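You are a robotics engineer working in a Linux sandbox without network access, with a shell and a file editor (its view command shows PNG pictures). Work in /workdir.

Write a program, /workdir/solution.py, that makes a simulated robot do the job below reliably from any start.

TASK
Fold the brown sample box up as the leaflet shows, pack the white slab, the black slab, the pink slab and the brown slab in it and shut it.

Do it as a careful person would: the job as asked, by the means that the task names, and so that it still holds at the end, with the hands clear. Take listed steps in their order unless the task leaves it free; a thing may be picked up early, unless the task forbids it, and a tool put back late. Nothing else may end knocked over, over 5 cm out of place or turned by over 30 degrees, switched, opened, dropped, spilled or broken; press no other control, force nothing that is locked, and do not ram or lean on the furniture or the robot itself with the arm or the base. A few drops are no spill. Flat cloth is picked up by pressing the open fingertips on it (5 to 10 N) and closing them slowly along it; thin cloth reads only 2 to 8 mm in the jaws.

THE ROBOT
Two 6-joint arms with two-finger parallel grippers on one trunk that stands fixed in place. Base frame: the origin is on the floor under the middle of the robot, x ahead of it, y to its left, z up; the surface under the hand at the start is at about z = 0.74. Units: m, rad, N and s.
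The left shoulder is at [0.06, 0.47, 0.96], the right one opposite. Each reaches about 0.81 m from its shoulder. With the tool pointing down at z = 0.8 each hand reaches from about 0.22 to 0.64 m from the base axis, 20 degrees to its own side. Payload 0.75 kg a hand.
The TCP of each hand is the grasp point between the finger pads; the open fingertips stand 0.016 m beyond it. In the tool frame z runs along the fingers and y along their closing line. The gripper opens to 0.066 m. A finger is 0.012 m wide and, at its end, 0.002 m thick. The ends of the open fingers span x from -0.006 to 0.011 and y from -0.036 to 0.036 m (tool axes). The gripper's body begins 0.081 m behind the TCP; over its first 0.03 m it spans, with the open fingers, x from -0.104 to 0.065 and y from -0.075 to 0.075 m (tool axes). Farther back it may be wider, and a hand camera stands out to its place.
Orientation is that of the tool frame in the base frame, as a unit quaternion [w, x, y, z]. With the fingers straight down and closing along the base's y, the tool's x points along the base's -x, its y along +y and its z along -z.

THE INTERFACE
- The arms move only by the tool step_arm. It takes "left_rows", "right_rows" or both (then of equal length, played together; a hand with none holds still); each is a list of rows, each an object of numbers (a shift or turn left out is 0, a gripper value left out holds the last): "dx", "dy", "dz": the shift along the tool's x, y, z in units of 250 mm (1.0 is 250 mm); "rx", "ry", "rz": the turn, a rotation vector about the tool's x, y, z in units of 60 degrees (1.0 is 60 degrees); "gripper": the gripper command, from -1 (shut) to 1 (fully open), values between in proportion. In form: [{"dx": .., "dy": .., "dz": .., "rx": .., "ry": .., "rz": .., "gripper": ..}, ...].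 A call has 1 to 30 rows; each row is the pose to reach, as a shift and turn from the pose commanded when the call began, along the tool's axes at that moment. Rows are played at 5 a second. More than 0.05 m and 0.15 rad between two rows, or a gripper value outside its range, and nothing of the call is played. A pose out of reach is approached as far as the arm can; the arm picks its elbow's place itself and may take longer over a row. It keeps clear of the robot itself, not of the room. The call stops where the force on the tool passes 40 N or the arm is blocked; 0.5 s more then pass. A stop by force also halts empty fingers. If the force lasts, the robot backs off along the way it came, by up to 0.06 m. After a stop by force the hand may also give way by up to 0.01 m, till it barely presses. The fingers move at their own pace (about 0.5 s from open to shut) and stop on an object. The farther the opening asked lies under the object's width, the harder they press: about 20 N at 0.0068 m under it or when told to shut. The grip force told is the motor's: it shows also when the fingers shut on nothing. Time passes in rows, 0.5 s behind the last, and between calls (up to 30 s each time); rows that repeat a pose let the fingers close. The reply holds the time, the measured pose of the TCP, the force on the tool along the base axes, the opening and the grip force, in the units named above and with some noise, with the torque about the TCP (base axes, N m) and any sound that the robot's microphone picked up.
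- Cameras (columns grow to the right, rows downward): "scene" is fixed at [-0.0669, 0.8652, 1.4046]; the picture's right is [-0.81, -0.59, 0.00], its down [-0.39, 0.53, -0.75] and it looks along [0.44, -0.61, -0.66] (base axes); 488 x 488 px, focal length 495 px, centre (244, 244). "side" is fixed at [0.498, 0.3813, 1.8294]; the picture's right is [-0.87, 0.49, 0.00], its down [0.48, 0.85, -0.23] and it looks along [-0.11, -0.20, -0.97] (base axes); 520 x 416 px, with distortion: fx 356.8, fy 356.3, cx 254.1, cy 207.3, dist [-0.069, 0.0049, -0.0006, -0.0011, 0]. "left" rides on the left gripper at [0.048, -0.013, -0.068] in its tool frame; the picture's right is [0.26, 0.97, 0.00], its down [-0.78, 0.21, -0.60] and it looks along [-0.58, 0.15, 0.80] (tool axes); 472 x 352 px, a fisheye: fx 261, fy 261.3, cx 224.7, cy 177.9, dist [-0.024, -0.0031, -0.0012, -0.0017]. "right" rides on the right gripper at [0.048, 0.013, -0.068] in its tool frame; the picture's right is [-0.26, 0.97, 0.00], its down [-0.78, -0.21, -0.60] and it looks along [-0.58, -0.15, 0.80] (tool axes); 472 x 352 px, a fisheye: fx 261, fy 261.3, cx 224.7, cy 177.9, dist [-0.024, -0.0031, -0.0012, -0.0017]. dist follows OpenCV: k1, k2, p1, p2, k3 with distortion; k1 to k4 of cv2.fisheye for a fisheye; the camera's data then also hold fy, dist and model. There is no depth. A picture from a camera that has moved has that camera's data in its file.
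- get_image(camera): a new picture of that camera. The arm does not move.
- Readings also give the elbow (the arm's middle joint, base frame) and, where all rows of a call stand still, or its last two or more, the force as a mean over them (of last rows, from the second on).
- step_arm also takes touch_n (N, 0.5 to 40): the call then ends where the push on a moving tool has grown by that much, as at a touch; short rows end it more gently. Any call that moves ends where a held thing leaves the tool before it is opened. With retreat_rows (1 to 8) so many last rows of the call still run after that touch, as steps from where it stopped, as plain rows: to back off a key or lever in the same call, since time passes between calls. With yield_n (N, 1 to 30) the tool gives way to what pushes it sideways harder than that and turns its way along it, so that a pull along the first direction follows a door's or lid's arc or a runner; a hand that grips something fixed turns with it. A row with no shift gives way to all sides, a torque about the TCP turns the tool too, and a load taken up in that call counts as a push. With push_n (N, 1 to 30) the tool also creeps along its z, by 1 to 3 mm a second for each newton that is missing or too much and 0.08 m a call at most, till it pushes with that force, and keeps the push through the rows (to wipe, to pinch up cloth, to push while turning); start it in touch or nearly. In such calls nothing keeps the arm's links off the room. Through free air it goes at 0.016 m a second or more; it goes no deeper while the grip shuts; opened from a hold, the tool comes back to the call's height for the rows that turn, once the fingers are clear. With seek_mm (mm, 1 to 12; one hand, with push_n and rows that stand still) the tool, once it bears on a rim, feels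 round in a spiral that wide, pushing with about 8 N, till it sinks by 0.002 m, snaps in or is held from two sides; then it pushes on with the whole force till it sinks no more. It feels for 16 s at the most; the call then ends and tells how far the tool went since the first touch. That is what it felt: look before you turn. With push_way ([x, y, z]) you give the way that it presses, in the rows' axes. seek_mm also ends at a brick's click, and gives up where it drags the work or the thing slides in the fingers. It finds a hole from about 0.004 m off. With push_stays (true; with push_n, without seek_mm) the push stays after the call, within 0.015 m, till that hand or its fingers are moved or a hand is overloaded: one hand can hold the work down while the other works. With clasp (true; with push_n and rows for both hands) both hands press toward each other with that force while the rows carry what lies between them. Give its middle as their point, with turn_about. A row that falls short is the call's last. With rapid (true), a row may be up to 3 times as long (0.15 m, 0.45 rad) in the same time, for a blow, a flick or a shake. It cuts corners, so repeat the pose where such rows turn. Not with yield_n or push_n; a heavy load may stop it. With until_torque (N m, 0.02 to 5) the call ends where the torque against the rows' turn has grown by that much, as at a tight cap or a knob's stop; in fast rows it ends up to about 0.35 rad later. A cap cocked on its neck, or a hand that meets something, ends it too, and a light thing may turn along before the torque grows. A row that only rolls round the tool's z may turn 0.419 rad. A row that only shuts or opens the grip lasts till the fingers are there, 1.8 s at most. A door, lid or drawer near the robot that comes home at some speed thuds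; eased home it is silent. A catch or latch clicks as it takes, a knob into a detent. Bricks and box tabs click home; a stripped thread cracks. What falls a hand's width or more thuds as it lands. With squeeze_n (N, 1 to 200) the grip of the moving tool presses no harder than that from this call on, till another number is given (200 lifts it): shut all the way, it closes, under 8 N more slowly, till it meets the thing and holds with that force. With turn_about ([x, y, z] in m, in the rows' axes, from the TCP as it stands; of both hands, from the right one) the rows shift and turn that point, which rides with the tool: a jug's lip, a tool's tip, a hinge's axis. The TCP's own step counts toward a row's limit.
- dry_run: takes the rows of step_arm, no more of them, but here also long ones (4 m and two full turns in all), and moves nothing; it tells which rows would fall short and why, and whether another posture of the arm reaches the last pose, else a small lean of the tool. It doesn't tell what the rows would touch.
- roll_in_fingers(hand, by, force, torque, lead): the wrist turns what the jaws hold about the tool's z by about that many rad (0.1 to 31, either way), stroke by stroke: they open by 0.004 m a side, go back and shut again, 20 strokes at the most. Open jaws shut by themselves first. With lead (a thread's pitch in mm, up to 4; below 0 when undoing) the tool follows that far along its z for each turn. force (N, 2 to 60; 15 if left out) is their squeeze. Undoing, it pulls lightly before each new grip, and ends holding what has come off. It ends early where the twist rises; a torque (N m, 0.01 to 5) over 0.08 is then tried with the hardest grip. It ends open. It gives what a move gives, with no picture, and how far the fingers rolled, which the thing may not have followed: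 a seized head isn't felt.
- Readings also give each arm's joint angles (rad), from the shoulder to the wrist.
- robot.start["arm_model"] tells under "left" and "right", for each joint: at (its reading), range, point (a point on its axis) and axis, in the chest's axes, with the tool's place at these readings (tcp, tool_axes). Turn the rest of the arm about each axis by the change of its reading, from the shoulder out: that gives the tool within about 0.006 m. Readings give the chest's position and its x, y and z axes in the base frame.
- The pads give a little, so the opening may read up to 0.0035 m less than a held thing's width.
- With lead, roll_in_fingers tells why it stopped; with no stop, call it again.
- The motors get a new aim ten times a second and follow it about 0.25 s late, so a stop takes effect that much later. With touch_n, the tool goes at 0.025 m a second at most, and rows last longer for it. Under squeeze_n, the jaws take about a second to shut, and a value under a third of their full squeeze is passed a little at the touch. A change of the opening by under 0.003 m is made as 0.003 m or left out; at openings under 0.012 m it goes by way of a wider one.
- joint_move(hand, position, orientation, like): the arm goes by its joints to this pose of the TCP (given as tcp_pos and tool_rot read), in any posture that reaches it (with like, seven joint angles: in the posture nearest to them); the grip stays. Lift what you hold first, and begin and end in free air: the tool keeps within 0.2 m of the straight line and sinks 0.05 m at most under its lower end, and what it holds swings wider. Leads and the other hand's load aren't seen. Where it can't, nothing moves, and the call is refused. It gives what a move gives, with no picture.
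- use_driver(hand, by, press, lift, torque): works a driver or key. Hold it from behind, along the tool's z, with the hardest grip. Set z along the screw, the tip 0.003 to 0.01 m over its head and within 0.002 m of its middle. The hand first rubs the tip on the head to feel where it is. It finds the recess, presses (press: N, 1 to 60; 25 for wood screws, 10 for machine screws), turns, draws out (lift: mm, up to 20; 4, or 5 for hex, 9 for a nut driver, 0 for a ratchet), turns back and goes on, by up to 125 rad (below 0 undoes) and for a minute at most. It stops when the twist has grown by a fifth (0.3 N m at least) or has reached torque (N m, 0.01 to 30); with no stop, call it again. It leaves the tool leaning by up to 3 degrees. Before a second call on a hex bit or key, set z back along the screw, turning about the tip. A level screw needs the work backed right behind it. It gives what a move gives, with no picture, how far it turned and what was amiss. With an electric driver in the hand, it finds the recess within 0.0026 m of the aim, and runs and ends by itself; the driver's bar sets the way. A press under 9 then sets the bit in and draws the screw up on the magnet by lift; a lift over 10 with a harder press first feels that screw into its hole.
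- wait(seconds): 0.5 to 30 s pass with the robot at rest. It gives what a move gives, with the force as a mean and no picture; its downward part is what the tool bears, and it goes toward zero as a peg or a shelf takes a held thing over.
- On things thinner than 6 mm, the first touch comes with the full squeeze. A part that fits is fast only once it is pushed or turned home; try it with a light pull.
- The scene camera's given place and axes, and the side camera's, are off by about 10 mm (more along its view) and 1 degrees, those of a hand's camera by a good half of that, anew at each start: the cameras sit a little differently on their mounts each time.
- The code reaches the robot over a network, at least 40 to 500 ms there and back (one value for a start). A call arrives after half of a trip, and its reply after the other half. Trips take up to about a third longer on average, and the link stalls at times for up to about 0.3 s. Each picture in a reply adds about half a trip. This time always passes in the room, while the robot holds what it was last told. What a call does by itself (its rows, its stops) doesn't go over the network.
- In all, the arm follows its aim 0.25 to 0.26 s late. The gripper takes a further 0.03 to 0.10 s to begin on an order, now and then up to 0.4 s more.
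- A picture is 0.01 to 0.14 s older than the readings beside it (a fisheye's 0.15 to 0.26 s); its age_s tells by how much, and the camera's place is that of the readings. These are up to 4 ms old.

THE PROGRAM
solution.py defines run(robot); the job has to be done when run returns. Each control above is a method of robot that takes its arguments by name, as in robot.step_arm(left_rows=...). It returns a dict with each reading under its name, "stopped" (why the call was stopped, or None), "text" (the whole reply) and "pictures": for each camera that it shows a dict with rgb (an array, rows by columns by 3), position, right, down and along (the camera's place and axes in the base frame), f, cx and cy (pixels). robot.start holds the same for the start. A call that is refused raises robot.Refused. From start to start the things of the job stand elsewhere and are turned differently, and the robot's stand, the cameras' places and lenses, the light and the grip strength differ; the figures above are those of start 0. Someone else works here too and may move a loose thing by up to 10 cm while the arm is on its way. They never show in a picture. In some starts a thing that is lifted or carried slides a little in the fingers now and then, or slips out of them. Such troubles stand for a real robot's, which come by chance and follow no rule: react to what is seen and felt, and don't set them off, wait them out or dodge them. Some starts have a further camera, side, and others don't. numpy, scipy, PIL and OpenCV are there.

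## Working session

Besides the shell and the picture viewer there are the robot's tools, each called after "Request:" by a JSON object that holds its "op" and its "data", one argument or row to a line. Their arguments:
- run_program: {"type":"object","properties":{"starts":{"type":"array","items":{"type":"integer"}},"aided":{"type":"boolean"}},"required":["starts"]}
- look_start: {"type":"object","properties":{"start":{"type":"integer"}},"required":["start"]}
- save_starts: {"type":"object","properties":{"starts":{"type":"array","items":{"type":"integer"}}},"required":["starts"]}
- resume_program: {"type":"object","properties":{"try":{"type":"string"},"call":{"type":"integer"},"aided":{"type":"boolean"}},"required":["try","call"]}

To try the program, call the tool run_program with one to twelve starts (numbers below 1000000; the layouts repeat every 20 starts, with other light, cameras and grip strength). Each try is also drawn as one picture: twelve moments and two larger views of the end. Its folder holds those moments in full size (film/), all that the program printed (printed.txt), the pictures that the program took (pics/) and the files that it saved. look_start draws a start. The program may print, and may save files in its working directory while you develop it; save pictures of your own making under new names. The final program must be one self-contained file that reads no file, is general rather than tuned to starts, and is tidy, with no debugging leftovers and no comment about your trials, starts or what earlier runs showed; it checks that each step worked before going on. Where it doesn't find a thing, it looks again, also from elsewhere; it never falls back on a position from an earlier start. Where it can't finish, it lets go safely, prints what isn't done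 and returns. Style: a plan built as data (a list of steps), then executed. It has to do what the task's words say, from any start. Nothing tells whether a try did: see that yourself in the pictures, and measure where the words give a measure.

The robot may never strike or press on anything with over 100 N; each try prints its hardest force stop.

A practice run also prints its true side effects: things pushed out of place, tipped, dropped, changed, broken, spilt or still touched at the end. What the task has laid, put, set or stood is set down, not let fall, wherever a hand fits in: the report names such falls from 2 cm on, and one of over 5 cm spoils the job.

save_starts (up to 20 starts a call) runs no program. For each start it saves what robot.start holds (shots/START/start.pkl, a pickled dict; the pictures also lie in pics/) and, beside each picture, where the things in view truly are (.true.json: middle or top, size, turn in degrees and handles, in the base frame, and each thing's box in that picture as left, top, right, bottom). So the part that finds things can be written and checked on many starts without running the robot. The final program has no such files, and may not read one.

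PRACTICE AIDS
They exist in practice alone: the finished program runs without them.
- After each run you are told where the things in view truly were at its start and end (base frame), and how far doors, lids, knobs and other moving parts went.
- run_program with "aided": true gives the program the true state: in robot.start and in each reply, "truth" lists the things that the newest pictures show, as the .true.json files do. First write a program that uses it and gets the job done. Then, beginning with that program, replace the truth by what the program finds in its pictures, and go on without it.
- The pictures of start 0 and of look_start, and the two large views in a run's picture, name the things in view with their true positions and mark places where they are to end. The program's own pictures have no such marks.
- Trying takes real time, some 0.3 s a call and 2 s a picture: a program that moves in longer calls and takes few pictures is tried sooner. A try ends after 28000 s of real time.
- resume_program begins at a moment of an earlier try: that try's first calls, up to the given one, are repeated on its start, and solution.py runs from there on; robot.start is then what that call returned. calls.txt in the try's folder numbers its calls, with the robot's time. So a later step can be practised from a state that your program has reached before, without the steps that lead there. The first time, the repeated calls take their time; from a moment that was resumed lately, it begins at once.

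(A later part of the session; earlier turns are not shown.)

```bash
cd /workdir; wc -l src/*.py
```

```text
   138 src/a_kin.py
    12 src/b.py
   242 src/b_motion.py
   160 src/c_box.py
   326 src/d_vision.py
   122 src/dev.py
     9 src/ed.py
   359 src/f_scripts.py
   117 src/g_work.py
   263 src/h_job.py
    79 src/i_plan.py
    15 src/lib.py
    25 src/t_all.py
    27 src/t_bundle.py
    45 src/t_bundle2.py
    42 src/t_cal.py
    12 src/t_col.py
     9 src/t_dry.py
     6 src/t_first.py
    18 src/t_job.py
    24 src/t_joint.py
    12 src/t_joint2.py
    10 src/t_joint3.py
     8 src/t_jump.py
     5 src/t_p2.py
    20 src/t_pick.py
    15 src/t_place.py
    12 src/t_place2.py
    11 src/t_shut.py
    18 src/t_slab.py
    18 src/t_stand.py
    25 src/t_sur.py
     1 src/x_exp.py
    50 src/x_run.py
    12 src/x_seq.py
  2267 total
```

```bash
cd /workdir/src; cat f_scripts.py
```

```text
# ---------------------------------------------------------------- scripts: the moves of each step
# A script takes the box as it stands, s (1 or -1: which way round the tool is), and the place to leave the box at.
# It returns its moves and the box as it should be afterwards.

CARD_HELD, EAR_HELD, WALL_HELD, SLAB_HELD = (0.0008, 0.006), (0.035, 0.05), (0.005, 0.016), (0.044, 0.054)
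SIDE_PLACE = {-1: (0.422, 0.33, 0.0), 1: (0.37, 0.33, 0.0)}
EAR_PLACE = {-1: (0.43, 0.34, 0.0), 1: (0.37, 0.33, 0.0)}
FRONT_PLACE = (0.36, 0.35, -0.05)
LID_PLACE = {-1: (0.425, 0.23, -0.02), 1: (0.385, 0.23, 0.0)}
PACK_PLACE = (0.375, 0.25, 0.0)
FRONT_MOST = 133
RELAY = (0.287, 0.075)


def named(panel, sx):
    return panel + ("+" if sx > 0 else "-")


def sprung(angle):
    """What is left of a fold when the card has sprung back."""
    return 0.55 * (angle - 11)


def tool(z, y):
    return np.array([np.cross(y, z), y, z]).T


def at(tip, R, gap, finger=0, press=0.0):
    """The pose that puts the tip of a finger (1 or -1), or the middle between the tips (0), at a point."""
    return Pose(tip - R @ np.array([TIP_X, finger * gap / 2, TIP]), R, gap, press)


def before(pose, distance):
    return pose._replace(p=pose.p - pose.R[:, 2] * distance, press=0.0)


def raised(pose, height):
    return pose._replace(p=pose.p + EZ * height)


def arc(pose, crease, start, end, press=0.0):
    point, axis = crease
    turns = [turn(axis, a) for a in np.linspace(start, end, math.ceil(abs(end - start) / 5 + 1e-6) + 1)[1:]]
    return [Pose(point + M @ (pose.p - point), M @ pose.R, pose.gap, press) for M in turns]


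def on_panel(box, s, name, spot, way):
    """The shut jaws on a panel's faces; the tips' spot and the fingers' way are given in the flat blank."""
    R = box.frames[name][0]
    return at(box.on(name, spot), tool(R @ unit(flat(way)), s * R[:, 2]), 0.0)


def pinch(pose, gap, distance, holds=CARD_HELD):
    opened = pose._replace(gap=gap)
    return [Move([before(opened, distance), opened], step=0.01), Move([pose] * 3, holds=holds)]


def held(path, holds=CARD_HELD):
    return Move(path, holds=holds)


def carried(pose, box, place):
    M = Rz(place[2] - box.place[2])
    return pose._replace(p=flat(place) + M @ (pose.p - flat(box.place)), R=M @ pose.R, press=0.0)


def release(pose, gap, distance):
    opened = pose._replace(gap=gap, press=0.0)
    return Move([opened, opened, before(opened, distance)])


def leave_at(place, box, moves, gap, distance=0.04):
    """The moves, then the box slid to its place and let go."""
    there = carried(moves[-1].path[-1], box, place)
    return moves + [Move([there], step=0.012, turn=0.05, holds=moves[-1].holds), release(there, gap, distance)]


def drag_blank(box, s, place):
    """Slides the box along under the open fingertips."""
    pose = at(box.point(0, 0.03, CARD), tool(-EZ, s * box.way(0, 1)), OPEN)
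    there = carried(pose, box, place)
    return [Move([before(pose, 0.03), pose, pose._replace(press=5)], step=0.006),
            Move([there._replace(press=5)], step=0.012, turn=0.05),
            Move([there, before(there, 0.03)])], box.changed(place=place)


def drag_by_side(box, s, place, sx):
    grip = on_panel(box, s, named("side", sx), (sx * 0.122, 0), (-sx, 0))
    return leave_at(place, box, pinch(grip, 0.025, 0.04), 0.02), box.changed(place=place)


def lift_side(box, s, place, sx):
    """The jaws come down astride a back ear, the outer fingertip a little lower. As they close, it meets the ear's
    edge, and the inner one slides into the slit beside the ear. They hold the ear by its edges and roll the side up.
    The card is only ever slid toward the robot: the other way the fingertips would dig in."""
    side, start, end = named("side", sx), 0.113, 0.113 if sx > 0 else 0.127
    slid = box.changed(place=[*box.point(sx * (end - 0.1175), 0)[:2], box.place[2]])

    def astride(X, gap, lean, height, press):
        R = turn(box.way(0, sx), lean) @ tool(-EZ, s * box.way(sx, 0))
        return at(box.point(sx * X, 0.122, height), R, gap, 0, press)

    above, seat = astride(start, OPEN, 1.6, 0.002, 0), astride(end, 0.046, 0.3, 0.0005, 5 + sx)
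    closing = [astride(X, gap, 1.6, 0.002, 3 - sx / 2) for X, gap in np.linspace((start, OPEN), (end, seat.gap), 7)]
    roll = arc(seat._replace(gap=0.0), slid.crease(side), 0, 52)
    roll = [raised(pose, 0.006 * (i + 1) / len(roll)) for i, pose in enumerate(roll)]
    loose = roll[-1]._replace(p=roll[-1].p + roll[-1].R[:, 1] * s * 0.003)
    return [Move([raised(above, 0.02), above, closing[0]], step=0.004), Move(closing[1:]), Move([seat], turn=0.012),
            Move([seat._replace(gap=0.0)] * 2, holds=EAR_HELD), Move(roll, holds=EAR_HELD),
            release(loose, 0.05, 0.04)], slid.changed({side: sprung(50)})


def scoop(box, s, name, width, slope, depth, lean=0, slack=0.006, holds=CARD_HELD):
    """The moves that close the jaws round a slanting panel's edge, so that it rises to the slope of the fingers."""
    hinge, axis = box.crease(name)
    out = box.frames[PANELS[name][0]][0] @ flat(PANELS[name][2])
    up = turn(axis, slope) @ out
    under = np.cross(up, axis)
    R, now = turn(under, lean) @ tool(-up, s * under), min(box.angles[name], slope)
    deep = min(depth, ((hinge + turn(axis, now) @ out * width)[2] - TABLE - 0.004) / up[2])

    def closing(angle, slack=0.0):
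        edge, slant = hinge + turn(axis, angle) @ out * width, math.radians(slope - angle)
        gap = min(OPEN, deep * abs(math.tan(slant)) + CARD / math.cos(slant) + 2 * slack)
        return at(edge - up * deep + under * (slack + CARD / 2 * math.cos(slant)), R, gap, s)

    start, path = closing(now, slack), [closing(angle) for angle in np.linspace(now, slope, 7)]
    return [Move([before(start, deep + 0.015), start], step=0.01),
            Move(path + [path[-1]._replace(gap=0.0)] * 2, step=0.008, holds=holds)]


def raise_side(box, s, place, sx, lean):
    """Takes the lifted side by its very edge, and folds it so far that the jaws can get a deeper hold."""
    side, upright, edge_held = named("side", sx), 85, (CARD_HELD[0], 0.016)
    moves = scoop(box, s, side, 0.0503, upright, 0.016, lean, holds=edge_held)
    grip, crease = moves[-1].path[-1], box.crease(side)
    moves += [held(arc(grip, crease, 0, 115 - upright) + arc(grip, crease, 115 - upright, 68 - upright), edge_held)]
    return moves + [release(moves[-1].path[-1], 0.036, 0.03)], box.changed({side: 45})


def fold_side(box, s, place, sx, lean):
    """Brings the box to its place and overfolds the side; it springs back a little less each time."""
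    side, upright, moved = named("side", sx), 85, box.changed(place=SIDE_PLACE[sx])
    moves = scoop(box, s, side, 0.0503, upright, 0.023, lean)
    grip, crease = carried(moves[-1].path[-1], box, moved.place), moved.crease(side)
    cycle = arc(grip, crease, 78 - upright, 143 - upright, 3) + arc(grip, crease, 143 - upright, 78 - upright)
    moves += [Move([grip], step=0.012, turn=0.05, holds=CARD_HELD)] + [held(cycle)] * 4
    return leave_at(place, moved, moves, 0.03), box.changed({side: 78}, place)


def fold_ear(box, s, place, sx, sy):
    """A front ear is left with enough spring to keep it against the front wall while that is folded over it."""
    ear, most = named("back ear" if sy > 0 else "front ear", sx), 163 if sy > 0 else FRONT_MOST
    grip, crease, now = on_panel(box, s, ear, (sx * 0.125, sy * 0.138), (-sx, 0)), box.crease(ear), box.angles[ear]
    moves = pinch(grip, 0.025, 0.03) + [held(arc(grip, crease, 0, most - now)),
                                        held(arc(grip, crease, most - now, sprung(most) + 6 - now))]
    return leave_at(place, box, moves, 0.02), box.changed({ear: sprung(most)}, place)


def lift_front(box, s, place, sx):
    """Tips the box forward over the front crease by a front ear, so that the table lifts the front wall. Once the
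    wall's spring holds the box against turning, the side and the ear are squared to make room for the wall."""
    side, ear, crease = named("side", sx), named("front ear", sx), box.crease("front")
    way = box.frames[ear][0].T @ -EZ

    def tipped(angle, press):
        square = np.interp(angle, (0, 14, 28, 42), (0, 0.12, 0.65, 1))
        shape = box.changed({name: box.angles[name] + square * (most - box.angles[name])
                             for name, most in ((side, 90), (ear, 92))})
        return arc(on_panel(shape, s, ear, (sx * 0.112, -0.116), way), crease, 0, -angle, press)[-1]

    moves = pinch(tipped(0, 0), 0.025, 0.04) + [held([tipped(angle, 5) for angle in range(0, 57, 4)]),
                                                held([tipped(angle, 4) for angle in range(52, -1, -4)])]
    return leave_at(place, box, moves, 0.02), box.changed({"front": sprung(53)}, place)


def raise_front(box, s, place):
    """Takes the lifted front wall from its free end and folds it up against the ears; not so far if the jaws cannot
    yet get well past the wall top's crease."""
    slope, crease, most = 42, box.crease("front"), 104 if box.angles["front"] > 27 else 90
    moves = scoop(box, s, "front", 0.107, slope, 0.074)
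    grip = moves[-1].path[-1]
    moves += [held(arc(grip, crease, 0, most - slope, 2)), held(arc(grip, crease, most - slope, 50 - slope))]
    return leave_at(place, box, moves, 0.02, 0.08), box.changed({"front": sprung(most - 10)}, place)


def on_inner_wall(box, s, angles, along, lean, gap, finger=0, press=0.0):
    """The tips, or one tip, `along` the inner wall with front wall, wall top and inner wall at these angles."""
    shape = box.changed(zip(("front", "rim", "inner"), angles))
    R = shape.frames["inner"][0]
    tip = shape.on("inner", (0, PANELS["inner"][1][1] - along)) - R[:, 2] * abs(finger) * CARD / 2
    return at(tip, turn(box.way(-1, 0), lean) @ tool(-EZ, s * box.way(0, -1)), gap, s * finger, press)


def curled(box, s, start, end, along, press=0.0):
    return [on_inner_wall(box, s, angles, along, sum(angles) - 90, 0.0, 0, press)
            for angles in np.linspace(start, end, 9)[1:]]


def front_angles(box):
    return [box.angles[name] for name in ("front", "rim", "inner")]


def fold_rim(box, s, place):
    """Grips across the inner wall's crease, so that only the wall top's crease can bend, and curls it over."""
    along, now = -0.0045, front_angles(box)
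    grip = on_inner_wall(box, s, now, along, sum(now) - 90, 0.0)
    keys = [now, (88, 12, 0), (90, 71, 0), (50, 33, 2)]
    moves = pinch(grip, 0.02, 0.065) + [held(curled(box, s, a, b, along, 1)) for a, b in zip(keys, keys[1:])]
    return moves + [release(moves[-1].path[-1], 0.02, 0.065)], box.changed({"front": 46, "rim": 31, "inner": 0})


def fold_inner_wall(box, s, place):
    """Curls the wall over the ears and changes from the outer finger to the inner one while holding it down. That
    one swings the inner wall down, and the jaws squeeze it against the front wall. Leaning one way lifts its tabs
    over the floor; leaning the other way pushes them into their slots."""
    now, near, far = front_angles(box), 0.025, 0.038
    on_wall = partial(on_inner_wall, box, s)

    def swung(angle, clear, press):
        gap = 0.0083 + far * math.cos(math.radians(angle)) + CARD / 2 * math.sin(math.radians(angle)) + clear
        return on_wall((90, 88, angle + 2), far, 0, gap, -1, press)

    def astride(height, lean, gap, press=0.0):
        R = turn(box.way(-1, 0), lean) @ tool(-EZ, s * box.way(0, -1))
        return at(box.point(0, -0.098, height), R, gap, s, press)

    def squeezing(*poses):
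        return Move([pose._replace(gap=0.0) for pose in poses], step=0.003, turn=0.04)

    return pinch(on_wall(now, near, sum(now) - 90, 0.0), 0.024, 0.045) + [
        held(curled(box, s, now, (87, 65, 11), near, 1)),
        Move([on_wall((87, 70, 10), near, 70, 0.014, 1, 4)] * 2),
        Move([on_wall((89, 79, 10), near, 35, 0.030, 1, 6), on_wall((90, 86, 11), near, -15, 0.036, 1, 8)],
             in_step=True),
        Move([on_wall((90, 86, 11), near, -15, 0.013, 1, 8)], step=0.0018, in_step=True),
        Move([on_wall((90, 86, 11), near, 7, 0.013, 1, 8), on_wall((90, 87, 13), far, 20, 0.013, -1, 7)]),
        Move([on_wall((90, 87, 13), far, 20, 0.060, -1, 7)], step=0.0018, in_step=True),
        Move([swung(26, 0.011, 6), swung(38, 0.006, 6), swung(50, 0.003, 6), swung(60, 0.002, 5)], step=0.003,
             in_step=True),
        squeezing(*[astride(0.0205, 2, gap, 2) for gap in (0.026, 0.022, 0.020, 0.020)]),
        squeezing(astride(0.0205, -4, 0.018, 2)),
        squeezing(astride(0.0205, -9, 0.014, 2)),
        squeezing(astride(0.020, 0, 0.010, 5), astride(0.019, 10, 0.010, 10)),
        Move([astride(0.015, 10, 0.021, 6)] * 2, step=0.001),
        release(raised(astride(0.016, 10, 0.021), 0.003), OPEN, 0.05),
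    ], box.changed(LOCKED)


def press_rim(box, s, place):
    """Presses the wall top with both fingertips till the tabs click into their slots."""
    pose = at(box.point(0, -0.0925, 0.055), tool(-EZ, s * box.way(1, 0)), OPEN)
    return [Move([before(pose, 0.02), pose], step=0.01),
            Move([pose._replace(press=10)] * 2), Move([pose._replace(press=21)] * 2),
            Move([pose, before(pose, 0.03)])], box.changed({"rim": 90, "inner": 90})


def raise_back(box, s, place):
    """Tips the box backward over the back crease by its front wall, with the crease just off the table."""
    grip, crease = at(box.point(0, -0.093, 0.018), tool(-EZ, s * box.way(0, -1)), 0.0), box.crease("back")
    tipping = [raised(pose, 0.004) for pose in arc(grip, crease, 0, -90)]
    stages = [tipping[:9], tipping[8:11], tipping[10:13], tipping[12:], tipping[::-1] + [grip]]
    moves = pinch(grip, 0.035, 0.05, WALL_HELD) + [held(stage + stage[-1:], WALL_HELD) for stage in stages]
    return leave_at(place, box, moves, 0.04, 0.05), box.changed({**LOCKED, "back": 23}, place)


def raise_wing(box, s, place, sx):
    wing = named("wing", sx)
    grip = on_panel(box, s, wing, (sx * 0.110, 0.290), (-sx * 0.05, -1))
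    crease, now = box.crease(wing), box.angles[wing]
    moves = pinch(grip, 0.035, 0.04) + [held(arc(grip, crease, 0, 95 - now)),
                                        held(arc(grip, crease, 95 - now, 46 - now))]
    return moves + [release(moves[-1].path[-1], 0.025, 0.04)], box.changed({wing: 44})


def overfold(box, s, place, sx):
    """Lays the lid on the table and folds a wing as far as the jaws can. Then the jaws open and the hand rises
    upright, while the outer fingertip presses the wing flat."""
    wing, depth = named("wing", sx), 0.014
    slope = max(78, box.angles[wing])

    def pose(lift, angle, hand, gap=0.0, press=0.0):
        shape = box.changed({"back": box.angles["back"] * lift, "lid": box.angles["lid"] * lift, wing: angle})
        R = shape.frames[wing][0]
        tip = shape.on(wing, (sx * (0.130 - depth), 0.24)) - R[:, 2] * bool(gap) * CARD / 2
        R = turn(shape.crease(wing)[1], hand - angle) @ tool(-sx * R[:, 0], -s * R[:, 2])
        return at(tip, R, gap, s * bool(gap), press)

    moves = scoop(box, s, wing, 0.0432, slope, depth, slack=0.011) + [
        held([pose(1 - k, angle, angle) for k, angle in np.linspace((0, slope), (1, 90), 7)[1:]]),
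        held([pose(0, angle, angle, 0.0, 3) for angle in np.linspace(90, 145, 12)[1:]]),
        Move([pose(0, 158, 141, 0.012, 9)], step=0.004, in_step=True),
        Move([pose(0, 163, 115, 0.018, 9)], step=0.004, in_step=True),
        Move([pose(0, 170, 92, 0.028, 9)], step=0.004, in_step=True),
        Move([pose(0, 180, 92, 0.028, 10)] * 2, step=0.004),
        Move([pose(0, angle, 92, 0.028, press) for angle, press in ((165, 6), (145, 4), (125, 2), (105, 1))], step=0.006),
        held([pose(0, 92, 92)] * 3),
        held([pose(k, 92, 92) for k in np.linspace(0, 1, 6)[1:]])]
    return leave_at(place, box, moves, 0.03), box.changed({wing: 91}, place)


def raise_flap(box, s, place):
    """Folds the flap no farther than square: its spring is what will keep the lid shut."""
    slope, crease = 30, box.crease("flap")
    moves = scoop(box, s, "flap", 0.0432, slope, 0.02, slack=0.012)
    grip = moves[-1].path[-1]
    moves += [held(arc(grip, crease, 0, 102 - slope)), held(arc(grip, crease, 102 - slope, 58 - slope))]
    return leave_at(place, box, moves, 0.03), box.changed({"flap": 52}, place)


def shut_lid(box, s, place):
    """The rear finger pushes the lid over, the front finger tucks the flap in, and the lid is pressed home."""
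    side, (back, lid, flap) = box.way(1, 0), (box.angles[name] for name in ("back", "lid", "flap"))

    def pushing(back, lid, lean=0, gap=OPEN, press=0.0, behind=0.0):
        corner = box.changed({"back": back, "lid": lid}).crease("flap")[0]
        tip = corner + turn(side, max(90, back + lid)) @ box.way(0, -0.020, -CARD / 2 - behind)
        return at(tip, turn(side, lean) @ tool(-EZ, s * box.way(0, 1)), gap, s, press)

    def tucking(lid, flap, down):
        span = turn(side, 88 + lid) @ (box.way(0, 0.020, CARD / 2) + turn(side, flap) @ box.way(0, down, -CARD / 2))
        return pushing(88, lid, math.degrees(math.atan2(-span[2], span @ box.way(0, -1))), np.linalg.norm(span))

    start, home = pushing(back, lid, behind=0.012), pushing(88, 92, 0, 0.05)
    return [Move([before(start, 0.07), start], step=0.015),
            Move([pushing(angle, lid) for angle in np.linspace(back, 88, 10)], step=0.015),
            Move([pushing(88, angle) for angle in np.linspace(lid, 72, 12)], step=0.015),
            Move([tucking(72, flap - 10, 0.031)], step=0.005),
            Move([tucking(72, flap, 0.031), tucking(72, 75, 0.031)], step=0.003, turn=0.04, in_step=True),
            Move([tucking(73, 102, 0.031)], step=0.003, turn=0.04, in_step=True),
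            Move([tucking(78, 102, 0.028)], step=0.003, turn=0.04, in_step=True),
            Move([tucking(82, 99, 0.021)], step=0.003, in_step=True),
            Move([pushing(88, 84, 20, 0.04), pushing(88, 86, 0, 0.05)], step=0.004, in_step=True),
            Move([home._replace(press=6), home._replace(press=10), home._replace(press=10)], step=0.004),
            Move([home, raised(home, 0.02)], step=0.005),
            Move([raised(home, 0.21)._replace(gap=OPEN)])], box.changed({"back": 86, "lid": 94, "flap": 86})


def across_slab(place, s, lean, roll):
    """The shut jaws across a slab's short side, leaning about its short and its long axis."""
    short, long, _ = Rz(place[2]).T
    R = turn(short, lean) @ turn(long, roll) @ tool(-EZ, s * short)
    return at(flat(place, place[3] + 0.0105 + abs(roll) / 3000) + R[:, 2] * 0.005, R, 0.0)


def take_slab(place, clear, s, lean, roll):
    """Grips a slab and lifts its foot to the height `clear`."""
    grip = across_slab(place, s, lean, roll)
    return pinch(grip, OPEN, 0.065, SLAB_HELD) + [Move([raised(grip, clear - place[3])], step=0.012, holds=SLAB_HELD)]


def set_slab(goal, clear, s, lean, roll):
    """Carries the slab over to the goal and sets it down there."""
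    down = across_slab(goal, s, lean, roll)
    return [Move([raised(down, clear - goal[3])], step=0.02, holds=SLAB_HELD),
            Move([raised(down, 0.008), down._replace(press=2), down._replace(press=2)], step=0.008, holds=SLAB_HELD),
            release(down, 0.06, 0.065)]
```

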